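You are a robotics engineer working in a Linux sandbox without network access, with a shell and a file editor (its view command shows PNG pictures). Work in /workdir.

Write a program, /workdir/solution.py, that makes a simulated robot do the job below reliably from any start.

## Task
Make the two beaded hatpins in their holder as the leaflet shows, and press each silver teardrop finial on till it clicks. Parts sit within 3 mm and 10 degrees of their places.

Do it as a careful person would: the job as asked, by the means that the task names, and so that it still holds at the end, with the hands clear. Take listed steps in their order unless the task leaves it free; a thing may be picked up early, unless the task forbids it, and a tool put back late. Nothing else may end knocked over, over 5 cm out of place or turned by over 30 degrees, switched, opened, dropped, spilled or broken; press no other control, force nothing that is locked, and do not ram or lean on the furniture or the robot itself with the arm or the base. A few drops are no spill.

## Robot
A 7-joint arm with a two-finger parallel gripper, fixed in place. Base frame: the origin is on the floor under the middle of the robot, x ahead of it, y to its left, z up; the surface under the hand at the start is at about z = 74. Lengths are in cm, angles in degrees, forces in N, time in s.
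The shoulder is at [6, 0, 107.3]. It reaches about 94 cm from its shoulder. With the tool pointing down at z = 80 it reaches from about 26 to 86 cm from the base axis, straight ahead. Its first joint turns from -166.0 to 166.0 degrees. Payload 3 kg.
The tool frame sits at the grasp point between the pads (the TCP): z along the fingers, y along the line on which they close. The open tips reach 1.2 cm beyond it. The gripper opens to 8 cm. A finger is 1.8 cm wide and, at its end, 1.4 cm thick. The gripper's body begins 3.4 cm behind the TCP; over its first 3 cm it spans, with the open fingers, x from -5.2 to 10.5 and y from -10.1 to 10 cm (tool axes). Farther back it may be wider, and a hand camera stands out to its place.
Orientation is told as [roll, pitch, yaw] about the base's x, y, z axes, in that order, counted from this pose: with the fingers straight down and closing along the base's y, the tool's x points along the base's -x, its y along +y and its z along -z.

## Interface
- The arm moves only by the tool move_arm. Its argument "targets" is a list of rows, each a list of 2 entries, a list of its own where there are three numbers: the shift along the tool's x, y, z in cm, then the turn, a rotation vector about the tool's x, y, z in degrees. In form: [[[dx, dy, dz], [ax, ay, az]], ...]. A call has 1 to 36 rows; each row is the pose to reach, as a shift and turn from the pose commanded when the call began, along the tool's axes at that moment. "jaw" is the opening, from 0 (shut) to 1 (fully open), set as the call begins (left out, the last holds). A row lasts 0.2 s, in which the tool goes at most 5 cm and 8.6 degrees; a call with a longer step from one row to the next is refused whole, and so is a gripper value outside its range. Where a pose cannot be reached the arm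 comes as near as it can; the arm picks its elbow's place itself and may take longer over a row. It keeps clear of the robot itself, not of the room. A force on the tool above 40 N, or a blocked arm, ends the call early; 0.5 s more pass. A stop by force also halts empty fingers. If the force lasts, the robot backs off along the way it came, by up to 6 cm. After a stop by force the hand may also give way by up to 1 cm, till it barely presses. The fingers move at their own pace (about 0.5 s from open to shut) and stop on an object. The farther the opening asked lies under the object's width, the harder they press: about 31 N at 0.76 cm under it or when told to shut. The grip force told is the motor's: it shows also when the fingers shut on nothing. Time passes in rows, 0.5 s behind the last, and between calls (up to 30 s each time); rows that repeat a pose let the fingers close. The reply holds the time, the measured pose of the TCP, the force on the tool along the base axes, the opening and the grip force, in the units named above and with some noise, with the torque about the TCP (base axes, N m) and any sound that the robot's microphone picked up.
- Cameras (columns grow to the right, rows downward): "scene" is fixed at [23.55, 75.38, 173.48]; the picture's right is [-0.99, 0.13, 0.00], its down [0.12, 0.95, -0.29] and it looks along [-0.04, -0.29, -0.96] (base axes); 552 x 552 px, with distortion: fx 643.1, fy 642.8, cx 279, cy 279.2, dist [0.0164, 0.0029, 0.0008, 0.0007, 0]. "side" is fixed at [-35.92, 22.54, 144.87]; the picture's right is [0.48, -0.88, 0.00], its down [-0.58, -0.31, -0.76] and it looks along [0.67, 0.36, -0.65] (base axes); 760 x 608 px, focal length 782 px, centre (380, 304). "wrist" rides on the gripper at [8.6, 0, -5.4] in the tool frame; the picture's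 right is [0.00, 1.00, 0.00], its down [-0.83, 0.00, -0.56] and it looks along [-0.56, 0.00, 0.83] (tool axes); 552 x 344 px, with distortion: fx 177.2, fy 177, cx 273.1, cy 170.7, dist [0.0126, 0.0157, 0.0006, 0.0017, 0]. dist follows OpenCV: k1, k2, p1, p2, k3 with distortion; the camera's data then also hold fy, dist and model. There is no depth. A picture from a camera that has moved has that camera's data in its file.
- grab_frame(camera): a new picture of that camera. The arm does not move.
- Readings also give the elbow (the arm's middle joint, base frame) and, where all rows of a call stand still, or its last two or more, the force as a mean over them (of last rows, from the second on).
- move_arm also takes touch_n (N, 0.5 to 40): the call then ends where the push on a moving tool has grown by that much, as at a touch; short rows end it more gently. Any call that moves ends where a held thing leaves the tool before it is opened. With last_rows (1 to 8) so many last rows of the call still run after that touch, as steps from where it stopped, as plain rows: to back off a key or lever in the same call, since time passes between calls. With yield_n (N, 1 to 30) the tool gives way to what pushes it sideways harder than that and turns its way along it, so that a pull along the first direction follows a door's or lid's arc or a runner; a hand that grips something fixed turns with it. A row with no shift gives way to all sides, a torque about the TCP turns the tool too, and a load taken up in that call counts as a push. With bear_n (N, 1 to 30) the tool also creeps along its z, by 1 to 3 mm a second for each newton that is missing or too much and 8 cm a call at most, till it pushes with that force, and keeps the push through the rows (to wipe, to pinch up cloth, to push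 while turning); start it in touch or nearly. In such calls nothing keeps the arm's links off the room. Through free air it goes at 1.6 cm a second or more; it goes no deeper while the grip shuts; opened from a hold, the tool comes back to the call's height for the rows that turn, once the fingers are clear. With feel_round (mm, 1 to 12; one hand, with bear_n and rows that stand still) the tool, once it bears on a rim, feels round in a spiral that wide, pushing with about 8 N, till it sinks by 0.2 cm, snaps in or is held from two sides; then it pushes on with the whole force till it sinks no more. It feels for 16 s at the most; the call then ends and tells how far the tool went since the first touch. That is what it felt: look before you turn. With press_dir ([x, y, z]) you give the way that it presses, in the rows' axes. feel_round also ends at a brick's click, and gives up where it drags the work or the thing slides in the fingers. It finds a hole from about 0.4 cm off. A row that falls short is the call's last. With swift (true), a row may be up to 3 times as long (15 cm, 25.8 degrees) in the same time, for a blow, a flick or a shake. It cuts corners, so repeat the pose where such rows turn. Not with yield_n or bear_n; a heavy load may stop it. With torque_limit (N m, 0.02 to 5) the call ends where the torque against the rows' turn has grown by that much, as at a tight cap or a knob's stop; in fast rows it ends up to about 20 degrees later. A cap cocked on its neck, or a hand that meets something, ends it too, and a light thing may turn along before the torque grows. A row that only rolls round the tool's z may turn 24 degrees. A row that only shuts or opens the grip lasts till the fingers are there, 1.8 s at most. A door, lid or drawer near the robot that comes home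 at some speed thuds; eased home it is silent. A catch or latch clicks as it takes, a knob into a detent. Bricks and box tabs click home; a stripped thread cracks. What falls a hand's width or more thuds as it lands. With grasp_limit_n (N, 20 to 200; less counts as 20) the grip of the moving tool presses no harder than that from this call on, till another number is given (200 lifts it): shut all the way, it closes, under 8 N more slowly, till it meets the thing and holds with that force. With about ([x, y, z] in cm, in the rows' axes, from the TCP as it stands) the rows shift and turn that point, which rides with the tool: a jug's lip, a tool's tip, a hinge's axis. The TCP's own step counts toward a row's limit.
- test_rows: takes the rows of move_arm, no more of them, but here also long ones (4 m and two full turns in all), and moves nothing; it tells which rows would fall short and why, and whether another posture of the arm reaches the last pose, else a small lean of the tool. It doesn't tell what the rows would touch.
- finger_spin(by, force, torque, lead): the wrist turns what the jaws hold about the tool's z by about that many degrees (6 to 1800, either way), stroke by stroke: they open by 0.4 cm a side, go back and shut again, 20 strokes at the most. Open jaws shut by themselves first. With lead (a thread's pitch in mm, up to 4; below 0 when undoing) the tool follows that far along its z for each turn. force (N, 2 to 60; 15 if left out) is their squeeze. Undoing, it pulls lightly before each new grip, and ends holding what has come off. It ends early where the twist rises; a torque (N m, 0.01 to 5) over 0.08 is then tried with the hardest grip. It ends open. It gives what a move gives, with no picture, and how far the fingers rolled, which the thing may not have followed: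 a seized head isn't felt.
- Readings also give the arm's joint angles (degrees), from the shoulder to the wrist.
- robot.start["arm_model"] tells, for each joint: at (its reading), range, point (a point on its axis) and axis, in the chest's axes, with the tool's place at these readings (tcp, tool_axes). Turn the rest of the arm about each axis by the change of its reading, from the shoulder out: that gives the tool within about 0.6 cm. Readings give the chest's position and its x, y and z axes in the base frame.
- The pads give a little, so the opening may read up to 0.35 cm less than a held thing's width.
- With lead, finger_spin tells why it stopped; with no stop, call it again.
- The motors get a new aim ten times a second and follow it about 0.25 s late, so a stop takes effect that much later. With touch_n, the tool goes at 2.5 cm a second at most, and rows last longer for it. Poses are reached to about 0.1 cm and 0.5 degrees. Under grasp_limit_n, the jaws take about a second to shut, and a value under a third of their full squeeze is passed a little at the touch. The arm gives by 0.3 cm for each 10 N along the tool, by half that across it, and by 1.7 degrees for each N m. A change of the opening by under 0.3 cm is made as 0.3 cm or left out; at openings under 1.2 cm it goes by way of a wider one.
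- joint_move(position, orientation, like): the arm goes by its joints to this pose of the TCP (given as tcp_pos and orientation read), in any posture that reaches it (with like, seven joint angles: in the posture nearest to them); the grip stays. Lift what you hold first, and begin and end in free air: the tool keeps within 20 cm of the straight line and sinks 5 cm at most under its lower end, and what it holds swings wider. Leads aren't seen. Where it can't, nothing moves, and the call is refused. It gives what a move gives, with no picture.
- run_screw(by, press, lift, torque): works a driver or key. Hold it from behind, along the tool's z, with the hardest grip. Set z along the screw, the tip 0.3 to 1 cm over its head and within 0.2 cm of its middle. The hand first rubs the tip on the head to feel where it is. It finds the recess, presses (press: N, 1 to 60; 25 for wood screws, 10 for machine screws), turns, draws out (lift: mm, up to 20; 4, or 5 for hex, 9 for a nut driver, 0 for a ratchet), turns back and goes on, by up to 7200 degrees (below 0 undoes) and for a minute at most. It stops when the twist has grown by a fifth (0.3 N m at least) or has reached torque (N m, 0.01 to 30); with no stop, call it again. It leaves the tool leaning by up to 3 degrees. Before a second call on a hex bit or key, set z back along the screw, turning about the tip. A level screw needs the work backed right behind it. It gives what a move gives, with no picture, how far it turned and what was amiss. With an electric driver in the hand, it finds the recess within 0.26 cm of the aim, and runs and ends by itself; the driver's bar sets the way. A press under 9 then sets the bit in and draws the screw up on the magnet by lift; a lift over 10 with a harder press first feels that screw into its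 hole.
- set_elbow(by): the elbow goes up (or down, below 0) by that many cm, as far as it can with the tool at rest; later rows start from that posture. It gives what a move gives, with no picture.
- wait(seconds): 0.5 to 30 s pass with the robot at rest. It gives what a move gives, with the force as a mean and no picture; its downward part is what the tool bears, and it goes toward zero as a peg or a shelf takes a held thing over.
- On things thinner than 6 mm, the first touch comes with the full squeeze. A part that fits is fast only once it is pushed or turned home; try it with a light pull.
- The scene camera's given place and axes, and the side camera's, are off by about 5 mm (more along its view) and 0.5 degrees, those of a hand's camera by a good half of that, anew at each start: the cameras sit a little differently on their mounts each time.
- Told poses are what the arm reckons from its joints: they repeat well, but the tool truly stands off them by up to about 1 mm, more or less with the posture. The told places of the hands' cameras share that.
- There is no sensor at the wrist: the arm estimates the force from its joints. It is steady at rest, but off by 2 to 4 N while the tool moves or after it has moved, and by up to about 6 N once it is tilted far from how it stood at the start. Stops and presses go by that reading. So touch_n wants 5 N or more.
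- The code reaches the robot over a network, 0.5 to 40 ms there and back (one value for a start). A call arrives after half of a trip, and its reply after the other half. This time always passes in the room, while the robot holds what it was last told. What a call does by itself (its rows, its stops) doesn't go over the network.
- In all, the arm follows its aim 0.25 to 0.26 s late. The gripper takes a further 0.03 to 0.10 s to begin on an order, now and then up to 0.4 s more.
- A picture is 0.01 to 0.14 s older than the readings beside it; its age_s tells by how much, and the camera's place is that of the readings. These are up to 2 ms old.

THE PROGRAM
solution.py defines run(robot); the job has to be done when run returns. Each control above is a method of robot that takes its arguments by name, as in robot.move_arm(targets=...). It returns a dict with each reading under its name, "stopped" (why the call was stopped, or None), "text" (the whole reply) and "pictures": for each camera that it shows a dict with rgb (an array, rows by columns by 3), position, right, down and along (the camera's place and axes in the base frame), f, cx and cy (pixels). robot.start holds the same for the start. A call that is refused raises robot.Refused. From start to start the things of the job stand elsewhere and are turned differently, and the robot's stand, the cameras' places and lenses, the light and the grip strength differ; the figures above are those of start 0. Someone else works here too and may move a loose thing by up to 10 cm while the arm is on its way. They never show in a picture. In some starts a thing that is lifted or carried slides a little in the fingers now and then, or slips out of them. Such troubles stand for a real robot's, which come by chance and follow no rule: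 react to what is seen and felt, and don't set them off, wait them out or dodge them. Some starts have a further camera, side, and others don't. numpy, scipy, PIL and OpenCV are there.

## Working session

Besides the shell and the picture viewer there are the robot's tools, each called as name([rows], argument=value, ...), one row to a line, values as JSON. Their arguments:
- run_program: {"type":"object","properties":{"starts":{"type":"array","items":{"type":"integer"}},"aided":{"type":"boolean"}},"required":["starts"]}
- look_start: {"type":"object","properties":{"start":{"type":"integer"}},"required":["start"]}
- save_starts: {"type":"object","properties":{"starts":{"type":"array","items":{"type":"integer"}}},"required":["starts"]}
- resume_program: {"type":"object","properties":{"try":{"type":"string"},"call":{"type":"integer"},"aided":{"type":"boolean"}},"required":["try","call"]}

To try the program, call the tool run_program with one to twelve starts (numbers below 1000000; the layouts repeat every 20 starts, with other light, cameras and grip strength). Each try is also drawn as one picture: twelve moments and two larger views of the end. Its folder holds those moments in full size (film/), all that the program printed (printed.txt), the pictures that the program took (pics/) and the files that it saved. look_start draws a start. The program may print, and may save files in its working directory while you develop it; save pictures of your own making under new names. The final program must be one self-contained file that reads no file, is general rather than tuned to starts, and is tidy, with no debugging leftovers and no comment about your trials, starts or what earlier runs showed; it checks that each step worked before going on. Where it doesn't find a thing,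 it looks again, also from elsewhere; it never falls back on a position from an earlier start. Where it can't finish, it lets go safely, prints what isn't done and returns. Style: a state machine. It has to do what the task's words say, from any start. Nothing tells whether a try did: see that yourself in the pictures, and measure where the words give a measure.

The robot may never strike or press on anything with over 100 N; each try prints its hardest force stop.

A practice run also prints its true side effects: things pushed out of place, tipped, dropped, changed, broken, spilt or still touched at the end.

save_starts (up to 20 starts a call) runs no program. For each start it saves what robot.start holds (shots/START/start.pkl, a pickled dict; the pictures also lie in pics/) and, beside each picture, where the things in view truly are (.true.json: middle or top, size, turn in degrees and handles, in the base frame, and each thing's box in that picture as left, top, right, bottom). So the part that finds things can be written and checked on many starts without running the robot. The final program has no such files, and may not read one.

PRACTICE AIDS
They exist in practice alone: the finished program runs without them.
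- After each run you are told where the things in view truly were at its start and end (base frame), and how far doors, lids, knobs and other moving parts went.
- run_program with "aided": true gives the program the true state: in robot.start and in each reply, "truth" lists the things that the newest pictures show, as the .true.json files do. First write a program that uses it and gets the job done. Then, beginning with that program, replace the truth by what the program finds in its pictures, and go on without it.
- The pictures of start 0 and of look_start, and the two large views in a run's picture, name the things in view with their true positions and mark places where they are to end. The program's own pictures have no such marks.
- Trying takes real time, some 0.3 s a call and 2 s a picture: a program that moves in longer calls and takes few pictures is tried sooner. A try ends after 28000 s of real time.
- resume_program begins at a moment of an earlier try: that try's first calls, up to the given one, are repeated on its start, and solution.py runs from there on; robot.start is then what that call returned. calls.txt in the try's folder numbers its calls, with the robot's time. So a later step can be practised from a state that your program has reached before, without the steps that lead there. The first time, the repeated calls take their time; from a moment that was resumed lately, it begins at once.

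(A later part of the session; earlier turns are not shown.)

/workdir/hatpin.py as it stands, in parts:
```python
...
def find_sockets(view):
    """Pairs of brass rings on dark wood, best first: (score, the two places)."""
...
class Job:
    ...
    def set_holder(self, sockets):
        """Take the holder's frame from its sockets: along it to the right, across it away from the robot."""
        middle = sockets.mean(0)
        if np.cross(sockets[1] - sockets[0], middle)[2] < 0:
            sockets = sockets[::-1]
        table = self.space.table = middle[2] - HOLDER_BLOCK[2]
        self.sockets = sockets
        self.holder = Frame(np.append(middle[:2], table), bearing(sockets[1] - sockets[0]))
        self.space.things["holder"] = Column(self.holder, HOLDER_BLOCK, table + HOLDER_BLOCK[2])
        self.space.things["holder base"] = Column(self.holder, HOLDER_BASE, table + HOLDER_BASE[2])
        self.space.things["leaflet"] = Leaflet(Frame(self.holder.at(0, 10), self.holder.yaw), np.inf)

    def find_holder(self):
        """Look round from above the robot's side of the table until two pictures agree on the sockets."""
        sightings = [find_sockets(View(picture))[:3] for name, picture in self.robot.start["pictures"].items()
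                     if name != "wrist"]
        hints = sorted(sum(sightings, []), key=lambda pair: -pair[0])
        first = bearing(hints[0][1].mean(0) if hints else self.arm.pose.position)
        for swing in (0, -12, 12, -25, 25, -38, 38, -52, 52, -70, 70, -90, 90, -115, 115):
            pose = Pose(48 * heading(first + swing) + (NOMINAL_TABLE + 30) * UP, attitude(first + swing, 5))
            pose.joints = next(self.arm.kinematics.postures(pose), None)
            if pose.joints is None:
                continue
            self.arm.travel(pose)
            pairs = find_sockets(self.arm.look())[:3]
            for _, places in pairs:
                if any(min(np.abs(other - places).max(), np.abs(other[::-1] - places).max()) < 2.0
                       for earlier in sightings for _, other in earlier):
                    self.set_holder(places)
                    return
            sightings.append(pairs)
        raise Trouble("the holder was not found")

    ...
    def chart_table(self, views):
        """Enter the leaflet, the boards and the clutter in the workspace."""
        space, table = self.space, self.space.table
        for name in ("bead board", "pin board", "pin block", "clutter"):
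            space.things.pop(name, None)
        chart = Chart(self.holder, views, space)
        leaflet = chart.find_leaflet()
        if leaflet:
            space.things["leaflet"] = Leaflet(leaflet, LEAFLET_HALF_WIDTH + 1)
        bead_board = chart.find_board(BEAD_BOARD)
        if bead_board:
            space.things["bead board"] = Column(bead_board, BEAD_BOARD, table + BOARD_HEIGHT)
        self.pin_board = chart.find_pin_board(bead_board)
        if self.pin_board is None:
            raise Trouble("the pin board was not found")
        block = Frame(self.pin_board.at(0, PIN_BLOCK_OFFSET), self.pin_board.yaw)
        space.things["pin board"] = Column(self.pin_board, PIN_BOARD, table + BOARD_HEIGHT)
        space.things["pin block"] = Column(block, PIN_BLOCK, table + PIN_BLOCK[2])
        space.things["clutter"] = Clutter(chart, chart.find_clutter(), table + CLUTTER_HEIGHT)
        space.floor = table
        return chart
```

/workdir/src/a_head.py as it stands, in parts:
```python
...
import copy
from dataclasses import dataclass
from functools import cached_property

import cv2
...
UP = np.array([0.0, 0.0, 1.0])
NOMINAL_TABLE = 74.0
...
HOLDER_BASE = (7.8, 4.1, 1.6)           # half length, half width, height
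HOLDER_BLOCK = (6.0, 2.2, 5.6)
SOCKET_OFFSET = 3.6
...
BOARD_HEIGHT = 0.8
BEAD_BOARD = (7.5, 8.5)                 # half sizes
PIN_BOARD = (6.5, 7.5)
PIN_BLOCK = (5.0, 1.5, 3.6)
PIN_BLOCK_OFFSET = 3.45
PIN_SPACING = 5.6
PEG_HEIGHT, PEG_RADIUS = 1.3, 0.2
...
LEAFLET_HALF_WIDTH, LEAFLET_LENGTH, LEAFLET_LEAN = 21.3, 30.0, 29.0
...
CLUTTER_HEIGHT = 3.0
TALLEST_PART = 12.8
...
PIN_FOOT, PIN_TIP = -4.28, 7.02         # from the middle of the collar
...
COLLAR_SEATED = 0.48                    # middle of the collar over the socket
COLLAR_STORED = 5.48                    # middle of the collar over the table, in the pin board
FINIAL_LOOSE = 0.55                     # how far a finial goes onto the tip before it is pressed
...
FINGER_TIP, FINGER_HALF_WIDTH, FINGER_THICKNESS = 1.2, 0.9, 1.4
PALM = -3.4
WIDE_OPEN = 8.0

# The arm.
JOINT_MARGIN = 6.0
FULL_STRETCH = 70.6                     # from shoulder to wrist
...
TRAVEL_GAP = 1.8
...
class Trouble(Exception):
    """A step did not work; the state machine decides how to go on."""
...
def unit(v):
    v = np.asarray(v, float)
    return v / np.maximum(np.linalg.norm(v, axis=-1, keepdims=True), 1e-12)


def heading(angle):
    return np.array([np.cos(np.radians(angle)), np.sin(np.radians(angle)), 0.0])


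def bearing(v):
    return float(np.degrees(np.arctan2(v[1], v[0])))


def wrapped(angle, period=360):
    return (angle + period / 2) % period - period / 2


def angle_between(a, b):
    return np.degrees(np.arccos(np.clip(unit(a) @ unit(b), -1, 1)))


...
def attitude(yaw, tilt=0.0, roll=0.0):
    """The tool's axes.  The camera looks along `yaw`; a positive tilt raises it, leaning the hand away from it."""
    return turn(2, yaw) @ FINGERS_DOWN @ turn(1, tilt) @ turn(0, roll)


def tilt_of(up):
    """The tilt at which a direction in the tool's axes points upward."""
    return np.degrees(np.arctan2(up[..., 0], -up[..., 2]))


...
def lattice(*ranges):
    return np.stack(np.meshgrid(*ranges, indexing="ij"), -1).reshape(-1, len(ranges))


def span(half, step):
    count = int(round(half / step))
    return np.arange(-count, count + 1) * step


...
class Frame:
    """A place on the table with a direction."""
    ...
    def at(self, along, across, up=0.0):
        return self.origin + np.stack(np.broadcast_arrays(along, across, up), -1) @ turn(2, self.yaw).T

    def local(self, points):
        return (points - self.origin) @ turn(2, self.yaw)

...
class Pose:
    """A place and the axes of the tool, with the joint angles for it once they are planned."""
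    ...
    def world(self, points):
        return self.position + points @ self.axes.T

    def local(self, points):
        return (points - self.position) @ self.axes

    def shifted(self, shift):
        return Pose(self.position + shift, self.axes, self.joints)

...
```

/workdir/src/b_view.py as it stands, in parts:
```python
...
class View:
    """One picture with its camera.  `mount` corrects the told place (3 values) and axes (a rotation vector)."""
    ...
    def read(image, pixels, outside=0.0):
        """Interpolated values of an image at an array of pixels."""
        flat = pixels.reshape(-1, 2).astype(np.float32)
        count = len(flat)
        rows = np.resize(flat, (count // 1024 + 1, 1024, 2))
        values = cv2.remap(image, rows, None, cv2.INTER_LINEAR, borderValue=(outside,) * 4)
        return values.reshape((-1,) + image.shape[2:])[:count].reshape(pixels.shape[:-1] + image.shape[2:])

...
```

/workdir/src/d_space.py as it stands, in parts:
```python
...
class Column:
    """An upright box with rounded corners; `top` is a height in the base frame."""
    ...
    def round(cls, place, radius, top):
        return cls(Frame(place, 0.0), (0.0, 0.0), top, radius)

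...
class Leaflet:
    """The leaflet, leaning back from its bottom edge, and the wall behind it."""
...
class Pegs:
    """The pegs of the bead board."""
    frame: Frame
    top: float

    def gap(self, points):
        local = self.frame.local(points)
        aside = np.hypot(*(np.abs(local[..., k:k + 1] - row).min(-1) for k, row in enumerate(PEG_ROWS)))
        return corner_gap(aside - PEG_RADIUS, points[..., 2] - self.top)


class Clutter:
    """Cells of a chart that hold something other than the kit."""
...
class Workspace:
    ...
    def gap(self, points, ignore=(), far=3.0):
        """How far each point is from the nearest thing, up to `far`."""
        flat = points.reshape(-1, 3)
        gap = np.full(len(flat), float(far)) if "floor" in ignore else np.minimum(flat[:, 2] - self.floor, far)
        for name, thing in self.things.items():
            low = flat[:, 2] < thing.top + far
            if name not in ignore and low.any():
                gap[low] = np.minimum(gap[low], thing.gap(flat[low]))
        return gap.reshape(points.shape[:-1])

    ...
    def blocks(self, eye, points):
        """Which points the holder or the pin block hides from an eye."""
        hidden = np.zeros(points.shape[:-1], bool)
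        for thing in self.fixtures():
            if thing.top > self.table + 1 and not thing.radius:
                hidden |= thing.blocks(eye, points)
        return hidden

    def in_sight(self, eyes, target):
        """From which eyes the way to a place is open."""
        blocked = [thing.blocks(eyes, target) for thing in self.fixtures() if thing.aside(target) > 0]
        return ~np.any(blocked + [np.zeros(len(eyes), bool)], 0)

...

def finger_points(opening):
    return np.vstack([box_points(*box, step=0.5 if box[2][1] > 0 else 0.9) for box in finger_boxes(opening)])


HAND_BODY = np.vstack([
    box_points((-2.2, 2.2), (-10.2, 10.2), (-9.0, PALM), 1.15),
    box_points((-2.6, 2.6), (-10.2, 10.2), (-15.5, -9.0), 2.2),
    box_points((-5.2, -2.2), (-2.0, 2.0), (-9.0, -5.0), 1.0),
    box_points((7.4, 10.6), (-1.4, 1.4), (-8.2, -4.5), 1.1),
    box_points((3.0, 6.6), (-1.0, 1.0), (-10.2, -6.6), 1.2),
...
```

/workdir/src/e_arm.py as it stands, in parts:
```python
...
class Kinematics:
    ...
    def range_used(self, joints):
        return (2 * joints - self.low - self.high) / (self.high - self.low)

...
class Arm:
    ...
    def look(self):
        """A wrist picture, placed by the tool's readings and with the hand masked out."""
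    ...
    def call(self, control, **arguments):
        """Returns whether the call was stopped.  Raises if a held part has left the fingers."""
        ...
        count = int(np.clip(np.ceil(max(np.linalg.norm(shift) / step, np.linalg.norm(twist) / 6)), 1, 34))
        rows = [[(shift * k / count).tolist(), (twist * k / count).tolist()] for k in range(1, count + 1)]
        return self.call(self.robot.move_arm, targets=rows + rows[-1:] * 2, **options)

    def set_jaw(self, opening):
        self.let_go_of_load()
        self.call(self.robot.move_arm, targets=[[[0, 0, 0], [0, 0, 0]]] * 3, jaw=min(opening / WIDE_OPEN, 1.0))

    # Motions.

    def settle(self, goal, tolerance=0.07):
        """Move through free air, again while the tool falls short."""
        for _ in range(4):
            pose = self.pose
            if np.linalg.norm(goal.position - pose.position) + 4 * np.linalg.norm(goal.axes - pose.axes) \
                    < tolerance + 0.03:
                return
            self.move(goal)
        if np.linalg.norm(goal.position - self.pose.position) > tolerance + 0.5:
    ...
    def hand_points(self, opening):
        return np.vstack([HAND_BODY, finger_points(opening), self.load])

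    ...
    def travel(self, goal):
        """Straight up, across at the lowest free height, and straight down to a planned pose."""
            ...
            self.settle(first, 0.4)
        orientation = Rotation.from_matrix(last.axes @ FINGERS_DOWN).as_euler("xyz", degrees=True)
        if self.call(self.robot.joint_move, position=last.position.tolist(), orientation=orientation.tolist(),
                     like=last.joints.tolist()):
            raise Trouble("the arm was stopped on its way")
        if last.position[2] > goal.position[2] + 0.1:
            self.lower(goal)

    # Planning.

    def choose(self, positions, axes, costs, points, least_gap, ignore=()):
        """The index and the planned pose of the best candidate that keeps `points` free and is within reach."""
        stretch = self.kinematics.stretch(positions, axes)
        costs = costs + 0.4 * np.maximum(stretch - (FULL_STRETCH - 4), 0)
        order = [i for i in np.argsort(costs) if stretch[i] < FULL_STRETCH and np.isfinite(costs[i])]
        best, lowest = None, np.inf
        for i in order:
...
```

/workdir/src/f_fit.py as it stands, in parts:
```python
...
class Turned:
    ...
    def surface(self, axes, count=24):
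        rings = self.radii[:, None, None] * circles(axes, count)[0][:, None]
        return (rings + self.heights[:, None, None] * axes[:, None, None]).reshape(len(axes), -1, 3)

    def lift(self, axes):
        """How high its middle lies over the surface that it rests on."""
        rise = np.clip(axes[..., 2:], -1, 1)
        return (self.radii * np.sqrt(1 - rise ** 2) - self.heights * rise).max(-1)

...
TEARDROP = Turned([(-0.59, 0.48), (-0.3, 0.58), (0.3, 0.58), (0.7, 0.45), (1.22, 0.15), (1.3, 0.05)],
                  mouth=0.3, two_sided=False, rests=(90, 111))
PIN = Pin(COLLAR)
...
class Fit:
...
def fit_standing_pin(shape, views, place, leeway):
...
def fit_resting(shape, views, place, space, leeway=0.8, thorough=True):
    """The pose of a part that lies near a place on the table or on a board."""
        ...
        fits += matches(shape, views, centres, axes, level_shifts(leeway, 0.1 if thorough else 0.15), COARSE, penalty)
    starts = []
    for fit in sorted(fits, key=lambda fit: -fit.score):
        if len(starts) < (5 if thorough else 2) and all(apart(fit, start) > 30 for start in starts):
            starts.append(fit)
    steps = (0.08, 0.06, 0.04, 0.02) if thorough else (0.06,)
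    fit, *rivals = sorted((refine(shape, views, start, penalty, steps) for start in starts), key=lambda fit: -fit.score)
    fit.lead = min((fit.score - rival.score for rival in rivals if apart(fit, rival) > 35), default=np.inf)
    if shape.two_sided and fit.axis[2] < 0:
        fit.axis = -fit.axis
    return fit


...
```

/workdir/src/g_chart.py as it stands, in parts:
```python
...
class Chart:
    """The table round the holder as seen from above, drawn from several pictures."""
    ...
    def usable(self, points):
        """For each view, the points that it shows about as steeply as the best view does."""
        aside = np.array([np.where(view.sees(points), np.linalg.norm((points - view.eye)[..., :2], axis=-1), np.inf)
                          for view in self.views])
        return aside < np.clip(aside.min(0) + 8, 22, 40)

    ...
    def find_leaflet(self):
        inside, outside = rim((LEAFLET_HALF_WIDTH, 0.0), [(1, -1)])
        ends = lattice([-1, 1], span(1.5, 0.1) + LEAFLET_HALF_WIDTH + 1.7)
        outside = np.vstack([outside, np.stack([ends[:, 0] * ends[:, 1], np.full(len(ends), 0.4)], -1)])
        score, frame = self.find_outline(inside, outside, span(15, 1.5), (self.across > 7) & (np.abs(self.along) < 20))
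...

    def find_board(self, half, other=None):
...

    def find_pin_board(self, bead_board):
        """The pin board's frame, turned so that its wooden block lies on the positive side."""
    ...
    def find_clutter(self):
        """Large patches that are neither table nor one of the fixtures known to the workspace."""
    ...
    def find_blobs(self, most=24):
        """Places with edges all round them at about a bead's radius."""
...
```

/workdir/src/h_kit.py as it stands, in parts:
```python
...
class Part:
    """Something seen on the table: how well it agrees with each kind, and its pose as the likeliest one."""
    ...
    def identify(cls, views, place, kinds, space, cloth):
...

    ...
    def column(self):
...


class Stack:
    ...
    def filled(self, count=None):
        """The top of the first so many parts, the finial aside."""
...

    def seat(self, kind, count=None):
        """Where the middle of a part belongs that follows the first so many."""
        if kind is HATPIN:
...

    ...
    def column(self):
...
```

```bash
cd /workdir; python3 - <<'E'
def sub(path,old,new,count=1):
    s=open(path).read(); assert old in s,(path,old); open(path,'w').write(s.replace(old,new,count))
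s=open('src/e_arm.py').read()
a=s.index('    # Planning.')
s=s[:a]+'''    def withdraw(self):
        """Go straight up until the hand is clear, and open it wide."""
        pose, points = self.pose, self.hand_points(VIEWING_OPENING)
        height = next((rise for rise in np.arange(0, 30, 0.5)
                       if self.space.gap(pose.raised(rise).world(points)).min() > TRAVEL_GAP), 30)
        if height:
            self.settle(pose.raised(height), 0.4)
        if abs(self.opening - VIEWING_OPENING) > 0.5:
            self.set_jaw(VIEWING_OPENING)

    # Planning.

    def risk(self, points, least_gap, ignore=()):
        """A cost for coming near to things; infinite if nearer than `least_gap`."""
        gap = self.space.gap(points, ignore).min()
        return np.inf if gap < least_gap else 1.5 * max(0.0, least_gap + 1.0 - gap)

    def choose(self, positions, axes, costs, risk):
        """The index and the planned pose of the cheapest candidate within reach; `risk(i, pose)` adds to its cost."""
        stretch = self.kinematics.stretch(positions, axes)
        costs = np.where(stretch < FULL_STRETCH, costs + 0.4 * np.maximum(stretch - (FULL_STRETCH - 4), 0), np.inf)
        best, lowest, postures = None, np.inf, {}
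        for i in np.argsort(costs):
            if costs[i] >= lowest:
                break
            pose = Pose(positions[i], axes[i])
            key = (np.round(pose.position / 2).tobytes(), pose.axes.tobytes())
            cost = np.inf if postures.get(key, True) is None else costs[i] + risk(i, pose)
            if cost >= lowest:
                continue
            if key not in postures:
                postures[key] = next(filter(self.links_free, self.kinematics.postures(pose)), None)
            pose.joints = postures[key]
            if pose.joints is not None:
                cost += 1.5 * np.abs(self.kinematics.range_used(pose.joints)).max() ** 8
                if cost < lowest:
                    best, lowest = (i, pose), cost
        return best

    def look_at(self, target, yaw, slant, distance, tilt=0.0, leeway=20):
        """Take a picture of a place from about the given direction and distance, or from as near as is free."""
        options = lattice(span(leeway, 10), [0, -15, 15], [0, 15, 30, -12, -24], [0, 2, 4, 7, 10, 14])
        axes = np.array([attitude(yaw + a, tilt + t) for a, _, t, _ in options])
        slants = np.radians(slant + options[:, 1:2])
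        backwards = -np.array([heading(yaw + a) for a in options[:, 0]])
        eyes = target + (distance + options[:, 3:]) * (np.sin(slants) * backwards + np.cos(slants) * UP)
        costs = np.abs(options) @ [0.03, 0.05, 0.03, 0.35] + 0.05 * np.maximum(-tilt - options[:, 2], 0)
        costs[~self.space.in_sight(eyes, target - 0.3 * UP)] = np.inf
        costs[slant + options[:, 1] + tilt + options[:, 2] > 55] = np.inf
        points = self.hand_points(self.opening)
        chosen = self.choose(eyes - axes @ self.camera, axes, costs,
                             lambda i, pose: self.risk(pose.world(points), TRAVEL_GAP))
        if chosen is None:
            return None
        self.travel(chosen[1])
        return self.look()
'''
s=s.replace('''    # Motions.

''','''    def shut(self):
        self.call(self.robot.move_arm, targets=[[[0, 0, 0], [0, 0, 0]]] * 5, jaw=0.0)

    # Motions.

''')
open('src/e_arm.py','w').write(s)
sub('src/a_head.py','WIDE_OPEN = 8.0\n','WIDE_OPEN = 8.0\nVIEWING_OPENING = 7.0                   # leaves the camera a clear view between the fingers\n')
sub('src/d_space.py','''        for name, thing in self.things.items():
            low = flat[:, 2] < thing.top + far
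            if name not in ignore and low.any():
                gap[low] = np.minimum(gap[low], thing.gap(flat[low]))
''','''        lowest, middle = flat[:, 2].min(), flat.mean(0)
        reach = np.hypot(*(flat - middle)[:, :2].T).max() + far
        for name, thing in self.things.items():
            if name in ignore or lowest >= thing.top + far or (isinstance(thing, Column) and thing.aside(middle) > reach):
                continue
            low = flat[:, 2] < thing.top + far
            gap[low] = np.minimum(gap[low], thing.gap(flat[low]))
''')
sub('src/f_fit.py','''    if shape.two_sided and fit.axis[2] < 0:''','''    sunk = levels - (fit.centre[2] - shape.lift(fit.axis))
    if np.abs(sunk).min() < 0.12:
        fit.centre = fit.centre + sunk[np.abs(sunk).argmin()] * UP
    if shape.two_sided and fit.axis[2] < 0:''')
E
cat > src/i_plan.py <<'E'


# ---------------------------------------------------------------------------------------------- plans

GRASP_TILTS = (0, 10, 20, 30, 40, -10, -20)
TIP_CLEARANCE = 0.1                     # of the fingertips over what the part lies on
BODY_GAP = 0.5
STATION_SHIFT = 4.0                     # to either side, for the two pictures before a part is put in


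@dataclass
class Grasp:
    pose: Pose
    opening: float                      # on the way down
    width: float                        # once the fingers have shut
    held: Fit                           # the part, in the tool's axes


def finger_drop(held_centre, tilt):
    """How far the fingertips reach below a point given in the tool's axes."""
    sine, cosine = np.sin(np.radians(tilt)), np.cos(np.radians(tilt))
    return (FINGER_TIP - held_centre[..., 2]) * cosine + FINGER_HALF_WIDTH * np.abs(sine) + held_centre[..., 0] * sine


def entry_depth(stack, kind, held):
    """How far a part can be led into the socket or onto the pin; None if that is too little."""
    if kind is HATPIN:
        return -PIN_FOOT - COLLAR_SEATED
    overhang = max(finger_drop(held.centre, tilt_of(held.axis)) + kind.shape.bottom, 0)
    room = PIN_TIP - stack.filled() - overhang
    depth, least = (min(room, FINIAL_LOOSE), FINIAL_LOOSE - 0.03) if kind is FINIAL else (min(room - 0.25, 2.6), 1.2)
    return depth if depth >= least else None


def entry_pose(stack, kind, held, axes):
    """The pose in which the lower end of the held part just meets the socket or the pin's tip."""
    mouth = held.centre + kind.shape.bottom * held.axis
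    return Pose((stack.socket if kind is HATPIN else stack.at(PIN_TIP)) - axes @ mouth, axes)


def stations(entry, kind):
    """Two poses over the entry and to its sides, from which the camera sees both the part and its place."""
    raised = entry.raised(3.6 if kind is FINIAL else 2.2)
    return [raised.shifted(side * STATION_SHIFT * entry.axes[:, 1]) for side in (-1, 1)]


class Planner:
    """Chooses how to grip a part, how to put it in, and where to put it down."""

    def __init__(self, arm, holder):
        self.arm, self.space, self.holder = arm, arm.space, holder

    def azimuth(self, place):
        return bearing(place - self.arm.kinematics.shoulder)

    @staticmethod
    def closings(kind, fit, squarely):
        """Ways to close on a part: (yaw, height on its axis, whether from end to end, cost)."""
        shape, along = kind.shape, bearing(fit.axis)
        if angle_between(fit.axis, UP) < 14:
            return [(yaw, shape.handles[0], False, 0.0) for yaw in range(0, 360, 10)]
        skews = (0, -7, 7) if squarely or kind is HATPIN else (0, -7, 7, -15, 15, -25, 25)
        ways = [(along + side + skew, handle, False, 0.12 * abs(skew))
                for side in (0, 180) for skew in skews for handle in shape.handles]
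        if not squarely and kind is not HATPIN:
            ways += [(along + side + skew, (shape.top + shape.bottom) / 2, True, 2.5 + 0.15 * abs(skew))
                     for side in (-90, 90) for skew in (0, -10, 10)]
        return ways

    def grasp_options(self, kind, fit, squarely):
        """Grasps that keep the fingertips over what the part lies on, each with a cost."""
        shape = kind.shape
        bottom = fit.centre[2] - shape.lift(fit.axis)
        for (yaw, handle, endwise, cost), tilt in product(self.closings(kind, fit, squarely), GRASP_TILTS):
            axes, point = attitude(yaw, tilt), fit.centre + handle * fit.axis
            axis = fit.axis @ axes
            near = np.abs(shape.heights - handle) < 1.6
            extent = (shape.radii * np.sqrt(max(1 - axis[1] ** 2, 0)) + np.abs((shape.heights - handle) * axis[1]))[near].max()
            axis = unit(axis * ([0, 1, 0] if endwise else [1, 0, 1]))
            width = shape.top - shape.bottom if endwise else kind.width
            cost += 0.004 * abs(wrapped(yaw - self.azimuth(point))) + 0.03 * abs(tilt - 5)
            for across, back, (room, cramped) in product((0, -0.28, 0.28, -0.55, 0.55), (0, 0.25, 0.5), ((0.55, 0), (0.28, 1.5))):
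                spare = point[2] - bottom - TIP_CLEARANCE - finger_drop(np.array([across, 0, FINGER_TIP]), tilt)
                depth = max(FINGER_TIP - spare / np.cos(np.radians(tilt)), 0.3) + back
                margin = min(FINGER_TIP - depth, FINGER_HALF_WIDTH - abs(across))
                if margin > 0.1:
                    inside = np.array([across, 0, depth])
                    yield (Grasp(Pose(point - axes @ inside, axes), 2 * (extent + room), width,
                                 Fit(inside - handle * axis, axis)), cost + cramped + 0.45 / margin)

    def finger_risk(self, grasp, part):
        points = grasp.pose.world(np.vstack([finger_points(round(width, 1)) for width in (grasp.opening, grasp.width)]))
        if self.space.gap(points, [part], 0.5).min() < TIP_CLEARANCE / 2:
            return np.inf
        aside = self.space.gap(points + 0.5 * UP, [part], 0.55).min()
        return np.inf if aside < 0.15 else 6 * (0.55 - aside)

    def grasp(self, part, stack=None):
        """The best grasp from which the part can go straight to the stack or, without a stack, be put down."""
        kind, options, placeable = part.kind, [], {}
        for grasp, cost in self.grasp_options(kind, part.fit, squarely=stack is not None):
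            if stack:
                if kind.shape.two_sided and tilt_of(grasp.held.axis) > 50:
                    grasp.held.axis = -grasp.held.axis
                tilt = tilt_of(grasp.held.axis)
                if not -85 < tilt < 95 or entry_depth(stack, kind, grasp.held) is None:
                    continue
                cost += 0.03 * max(-tilt - 50, 0) + 3.0 * (tilt > 50)
            options.append((grasp, cost))

        def risk(i, pose):
            grasp = options[i][0]
            cost = self.finger_risk(grasp, part)
            if cost < np.inf:
                cost += self.arm.risk(pose.world(HAND_BODY), BODY_GAP, [part])
            if cost < np.inf and stack:
                key = round(tilt_of(grasp.held.axis) / 5), round(np.linalg.norm(grasp.held.centre) / 2)
                if key not in placeable:
                    placeable[key] = self.entry(stack, kind, grasp.held) is not None
                cost += 0 if placeable[key] else np.inf
            return cost

        chosen = options and self.arm.choose(*stacked([grasp.pose for grasp, _ in options]),
                                             np.array([cost for _, cost in options]), risk)
        return replace(options[chosen[0]][0], pose=chosen[1]) if chosen else None

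    def entry(self, stack, kind, held):
        """The best pose from which to lead a held part into its place."""
        depth = entry_depth(stack, kind, held)
        if depth is None:
            return None
        swings = span(180, 10)[1:]
        entries = [entry_pose(stack, kind, held, attitude(self.holder.yaw + 90 + swing, tilt_of(held.axis)))
                   for swing in swings]
        hand = np.vstack([HAND_BODY, finger_points(kind.width + 1)])
        loaded = np.vstack([hand, held.centre + kind.shape.surface(held.axis[None], 8)[0]])

        def risk(i, pose):
            cost = self.arm.risk(pose.raised(-depth).world(hand), BODY_GAP + 0.3, [stack.name])
            first, last = stations(pose, kind)
            for share in np.linspace(0, 1, 5) if cost < np.inf else ():
                cost += self.arm.risk(first.shifted(share * (last.position - first.position)).world(loaded), 1.0) / 5
            return cost

        costs = 0.008 * np.abs(swings) + 2.5 * np.sin(np.radians(swings)) ** 8
        chosen = self.arm.choose(*stacked(entries), costs, risk)
        return chosen and chosen[1]

    def resting_pose(self, kind, held, tilt):
        """A pose that puts a held part on a free piece of the table, with its bore turned to the robot."""
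        spots = self.holder.at(*lattice(span(22, 2), np.arange(-17, -8, 1.5)).T)
        room = self.space.gap(spots, ["floor"], 8.0)
        poses, costs = [], []
        for spot, free in sorted(zip(spots, room), key=lambda pair: -pair[1])[:40]:
            for swing in span(180, 15)[1:]:
                axes = attitude(self.azimuth(spot) + swing, tilt)
                axis = axes @ held.axis
                askew = wrapped(bearing(axis) - self.azimuth(spot) - 20, 180 if kind.shape.two_sided else 360)
                poses.append(Pose(spot + kind.shape.lift(axis) * UP - axes @ held.centre, axes))
                costs.append(0.025 * abs(askew) * np.hypot(*axis[:2]) + 0.002 * abs(swing) - 0.7 * min(free, 6)
                             + 0.1 * self.holder.local(spot)[1] + 0.04 * np.linalg.norm((spot - self.arm.pose.position)[:2]))
        points = self.arm.hand_points(self.arm.opening + 1.2)

        def risk(i, pose):
            return self.arm.risk(pose.world(points), 1.0, ["floor"]) + self.arm.risk(pose.world(HAND_BODY), BODY_GAP)

        chosen = self.arm.choose(*stacked(poses), np.array(costs), risk)
        return chosen and chosen[1]

    def pressing_pose(self, stack):
        """A pose with the shut fingertips a little over the finial."""
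        swings = span(90, 15)
        place = stack.at(stack.seat(FINIAL) + TEARDROP.top) + (FINGER_TIP + 1.0) * UP
        poses = [Pose(place, attitude(self.holder.yaw + 90 + swing)) for swing in swings]
        chosen = self.arm.choose(*stacked(poses), 0.01 * np.abs(swings),
                                 lambda i, pose: self.arm.risk(pose.world(HAND_BODY), TRAVEL_GAP))
        return chosen and chosen[1]
E
python3 - <<'E'
def sub(path,old,new,count=1):
    s=open(path).read(); assert old in s,(path,old); open(path,'w').write(s.replace(old,new,count))
sub('/workdir/src/a_head.py','from dataclasses import dataclass\nfrom functools import cached_property\n','from dataclasses import dataclass, replace\nfrom functools import cached_property, lru_cache\nfrom itertools import product\n')
s=open('/workdir/src/a_head.py').read().rstrip('\n')
s+='''


def stacked(poses):
    return np.array([pose.position for pose in poses]), np.array([pose.axes for pose in poses])

'''
open('/workdir/src/a_head.py','w').write(s)
sub('/workdir/src/d_space.py','def finger_points(opening):','@lru_cache(maxsize=None)\ndef finger_points(opening):')
E
cat > src/x_scout.py <<'E'


# ---------------------------------------------------------------------------------------------- looking round

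# Looks at the sockets: (shift along the holder, yaw from straight on, slant from straight down, tilt of the tool).
CALIBRATION_LOOKS = [(0, 0, 20, 0), (3, 0, 35, -5), (-3, 0, 0, 30), (0, 60, 5, 25), (0, 80, 30, 0),
                     (0, 0, 35, 15), (0, -60, 5, 25), (0, -80, 30, 0)]
# Where the camera stands for the survey, along the holder and toward the leaflet, and how that varies when repeated.
SURVEY_PLACES = np.array([(0, -13), (-22, -13), (-22, 3), (0, 3), (22, 3), (22, -13)])
SURVEY_SHIFTS = np.array([(0, 0), (8, 4), (-8, 5), (11, -3), (-11, -3)])
SURVEY_HEIGHT = 25.0
# Looks at a part: (yaw from straight on, slant).  The later ones are for parts that remain in doubt.
CLOSE_LOOKS = [(0, 15), (-60, 35), (60, 35), (115, 30), (-105, 25), (180, 15), (25, 45), (-25, 0)]
LEAST_CANDIDATE, LEAST_OBSTACLE, LEAST_PART = 0.06, 0.15, 0.14


class Scout:
    """Finds the holder, the fixtures and the loose parts, and keeps the workspace up to date."""

    def __init__(self, arm):
        self.arm, self.space = arm, arm.space
        self.holder = self.sockets = self.pin_board = self.cloth = None
        self.parts = []
        self.slots = [-1, 1]                # of the pin board that may hold a pin
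        self.doubts = []                    # (kind, place) where such a part could not be had

    def set_holder(self, sockets):
        """Take the holder's frame from its sockets: along it to the right, across it away from the robot."""
        middle = sockets.mean(0)
        if np.cross(sockets[1] - sockets[0], middle)[2] < 0:
            sockets = sockets[::-1]
        table = self.space.table = middle[2] - HOLDER_BLOCK[2]
        self.sockets = sockets
        self.holder = Frame(np.append(middle[:2], table), bearing(sockets[1] - sockets[0]))
        self.space.things["holder"] = Column(self.holder, HOLDER_BLOCK, table + HOLDER_BLOCK[2])
        self.space.things["holder base"] = Column(self.holder, HOLDER_BASE, table + HOLDER_BASE[2])
        self.space.things["leaflet"] = Leaflet(Frame(self.holder.at(0, 10), self.holder.yaw), np.inf)

    def find_holder(self, pictures):
        """Look round from above the robot's side of the table until two pictures agree on the sockets."""
        sightings = [find_sockets(View(picture))[:3] for name, picture in pictures.items() if name != "wrist"]
        hints = sorted(sum(sightings, []), key=lambda pair: -pair[0])
        first = bearing(hints[0][1].mean(0) if hints else self.arm.pose.position)
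        for swing in (0, -12, 12, -25, 25, -38, 38, -52, 52, -70, 70, -90, 90, -115, 115):
            pose = Pose(48 * heading(first + swing) + (NOMINAL_TABLE + 30) * UP, attitude(first + swing, 5))
            pose.joints = next(self.arm.kinematics.postures(pose), None)
            if pose.joints is None:
                continue
            self.arm.travel(pose)
            pairs = find_sockets(self.arm.look())[:3]
            for _, places in pairs:
                if any(min(np.abs(other - places).max(), np.abs(other[::-1] - places).max()) < 2.0
                       for earlier in sightings for _, other in earlier):
                    self.set_holder(places)
                    return
            sightings.append(pairs)
        raise Trouble("the holder was not found")

    def calibrate(self):
        """Find the wrist camera's mount and the exact places of the sockets."""
        views = [self.arm.look_at(self.holder.at(along, 0, HOLDER_BLOCK[2]), self.holder.yaw + 90 + yaw, slant, 16, tilt)
                 for along, yaw, slant, tilt in CALIBRATION_LOOKS]
        views = [view for view in views if view]
        if len(views) < 4:
            raise Trouble("the holder cannot be looked at")
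        pairs = find_sockets(views[0])
        if pairs and np.linalg.norm(pairs[0][1].mean(0) - self.sockets.mean(0)) < 3:
            self.set_holder(pairs[0][1])
        mount, sockets, misfit = calibrate(views, self.sockets)
        if misfit > 0.1 or abs(np.linalg.norm(sockets[1] - sockets[0]) - 2 * SOCKET_OFFSET) > 0.2:
            raise Trouble("the pictures of the sockets do not agree")
        self.arm.mount = mount
        self.set_holder(sockets)

    def survey(self, repeat, pins_missing):
        """Chart the table anew.  `pins_missing` is the number of pins that are not yet in the holder."""
        self.space.floor = self.space.table + TALLEST_PART
        chart = self.chart_table(self.survey_views(repeat))
        self.find_parts(chart, pins_missing)

    def survey_views(self, repeat):
        views = []
        for along, across in SURVEY_PLACES + SURVEY_SHIFTS[repeat % len(SURVEY_SHIFTS)]:
            for share in (1.0, 0.8, 0.6):
                place = self.holder.at(along * share, across - 15 * (1 - share), 6)
                view = self.arm.look_at(place, self.holder.yaw + 90, 0, SURVEY_HEIGHT - 6, 20)
                if view:
                    views.append(view)
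                    break
        if len(views) < 3:
            raise Trouble("the table cannot be looked at")
        return views

    def chart_table(self, views):
        """Enter the leaflet, the boards and the clutter in the workspace."""
        space, table = self.space, self.space.table
        chart = Chart(self.holder, views, space)
        leaflet, bead_board = chart.find_leaflet(), chart.find_board(BEAD_BOARD)
        pin_board = chart.find_pin_board(bead_board)
        if pin_board is None:
            raise Trouble("the pin board was not found")
        if leaflet:
            space.things["leaflet"] = Leaflet(leaflet, LEAFLET_HALF_WIDTH + 1)
        if bead_board:
            space.things["bead board"] = Column(bead_board, BEAD_BOARD, table + BOARD_HEIGHT)
            space.things["pegs"] = Pegs(bead_board, table + PEG_HEIGHT)
        block = Frame(pin_board.at(0, PIN_BLOCK_OFFSET), pin_board.yaw)
        space.things["pin board"] = Column(pin_board, PIN_BOARD, table + BOARD_HEIGHT)
        space.things["pin block"] = Column(block, PIN_BLOCK, table + PIN_BLOCK[2])
        space.things["clutter"] = Clutter(chart, chart.find_clutter(), table + CLUTTER_HEIGHT)
        self.pin_board, self.cloth = pin_board, chart.cloth
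        return chart

    def find_parts(self, chart, pins_missing):
        for part in list(self.parts):
            self.forget(part)
        self.space.floor = self.space.table
        kinds = SMALL_KINDS + [HATPIN] * (pins_missing > len(self.slots))
        for place in chart.find_blobs():
            views = [view for view, usable in zip(chart.views, chart.usable(place[None])) if usable[0]]
            part = Part.identify(views, place, kinds, self.space, self.cloth) if views else None
            if part and part.rating > LEAST_CANDIDATE:
                self.note(part)
        for slot in self.slots:
            place = self.pin_board.at(slot * PIN_SPACING / 2, PIN_BLOCK_OFFSET, COLLAR_STORED)
            self.note(Part({HATPIN: 1.0}, Fit(place, UP), slot))

    def note(self, part):
        self.parts.append(part)
        on_holder = self.space.things["holder base"].aside(part.fit.centre) < 0.3
        if part.rating > LEAST_OBSTACLE * (2 if on_holder else 1):
            self.space.things[part] = part.column()

    def forget(self, part):
        self.parts.remove(part)
        self.space.things.pop(part, None)

    def likeliest(self, kind):
        def promise(part):
            rating = part.ratings.get(kind, -1.0)
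            doubts = sum(other is kind and np.linalg.norm(place - part.fit.centre) < 1.0 for other, place in self.doubts)
            return -np.inf if rating < max(LEAST_CANDIDATE, part.rating - 0.2) else rating - 0.2 * doubts

        part = max(self.parts, key=promise, default=None)
        if part is None or promise(part) == -np.inf:
            raise Trouble(f"no {kind.name} is to be seen")
        return part

    def close_views(self, place, looks, distance=14):
        azimuth = bearing(place - self.arm.kinematics.shoulder)
        return (view for view in (self.arm.look_at(place, azimuth + yaw, slant, distance) for yaw, slant in looks) if view)

    def inspect(self, kind):
        """Look closely at the likeliest part of a kind and return it, well measured."""
        guess = self.likeliest(kind)
        self.doubts.append((kind, guess.fit.centre))
        part = self.inspect_stored_pin(guess) if guess.slot else self.inspect_resting(guess, kind)
        self.forget(guess)
        if part is None:
            raise Trouble(f"the {kind.name} is not where it was seen")
        self.note(part)
        if part.kind is not kind:
            raise Trouble(f"what looked like a {kind.name} is a {part.kind.name}")
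        return part

    def inspect_stored_pin(self, guess):
        place = guess.fit.centre
        views = list(islice(self.close_views(place + 3 * UP, [(0, 40), (-55, 40), (55, 40), (110, 35), (-100, 35)], 12), 3))
        fit = fit_standing_pin(PIN, views, place, 0.35) if len(views) > 1 else None
        return replace(guess, fit=fit) if fit and fit.score > 0.0 else None

    def inspect_resting(self, guess, kind):
        place, views, part = guess.fit.centre, [], None
        source = self.close_views(place, CLOSE_LOOKS, 18 if kind is HATPIN else 14)
        for count in (3, 2):
            views += islice(source, count)
            if len(views) < 2:
                return None
            part = Part.identify(views, place, set(SMALL_KINDS + [kind]), self.space, self.cloth)
            if part.rating < LEAST_CANDIDATE:
                return None
            part.fit = fit_resting(part.kind.shape, views, part.fit.centre, self.space, 0.5)
            if part.fit.score > 2 * LEAST_PART and part.fit.lead > 0.04:
                break
        return part if part.fit.score > LEAST_PART else None
E
sed -i 's/from itertools import product/from itertools import islice, product/' src/a_head.py
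```

```text
(no output)
```

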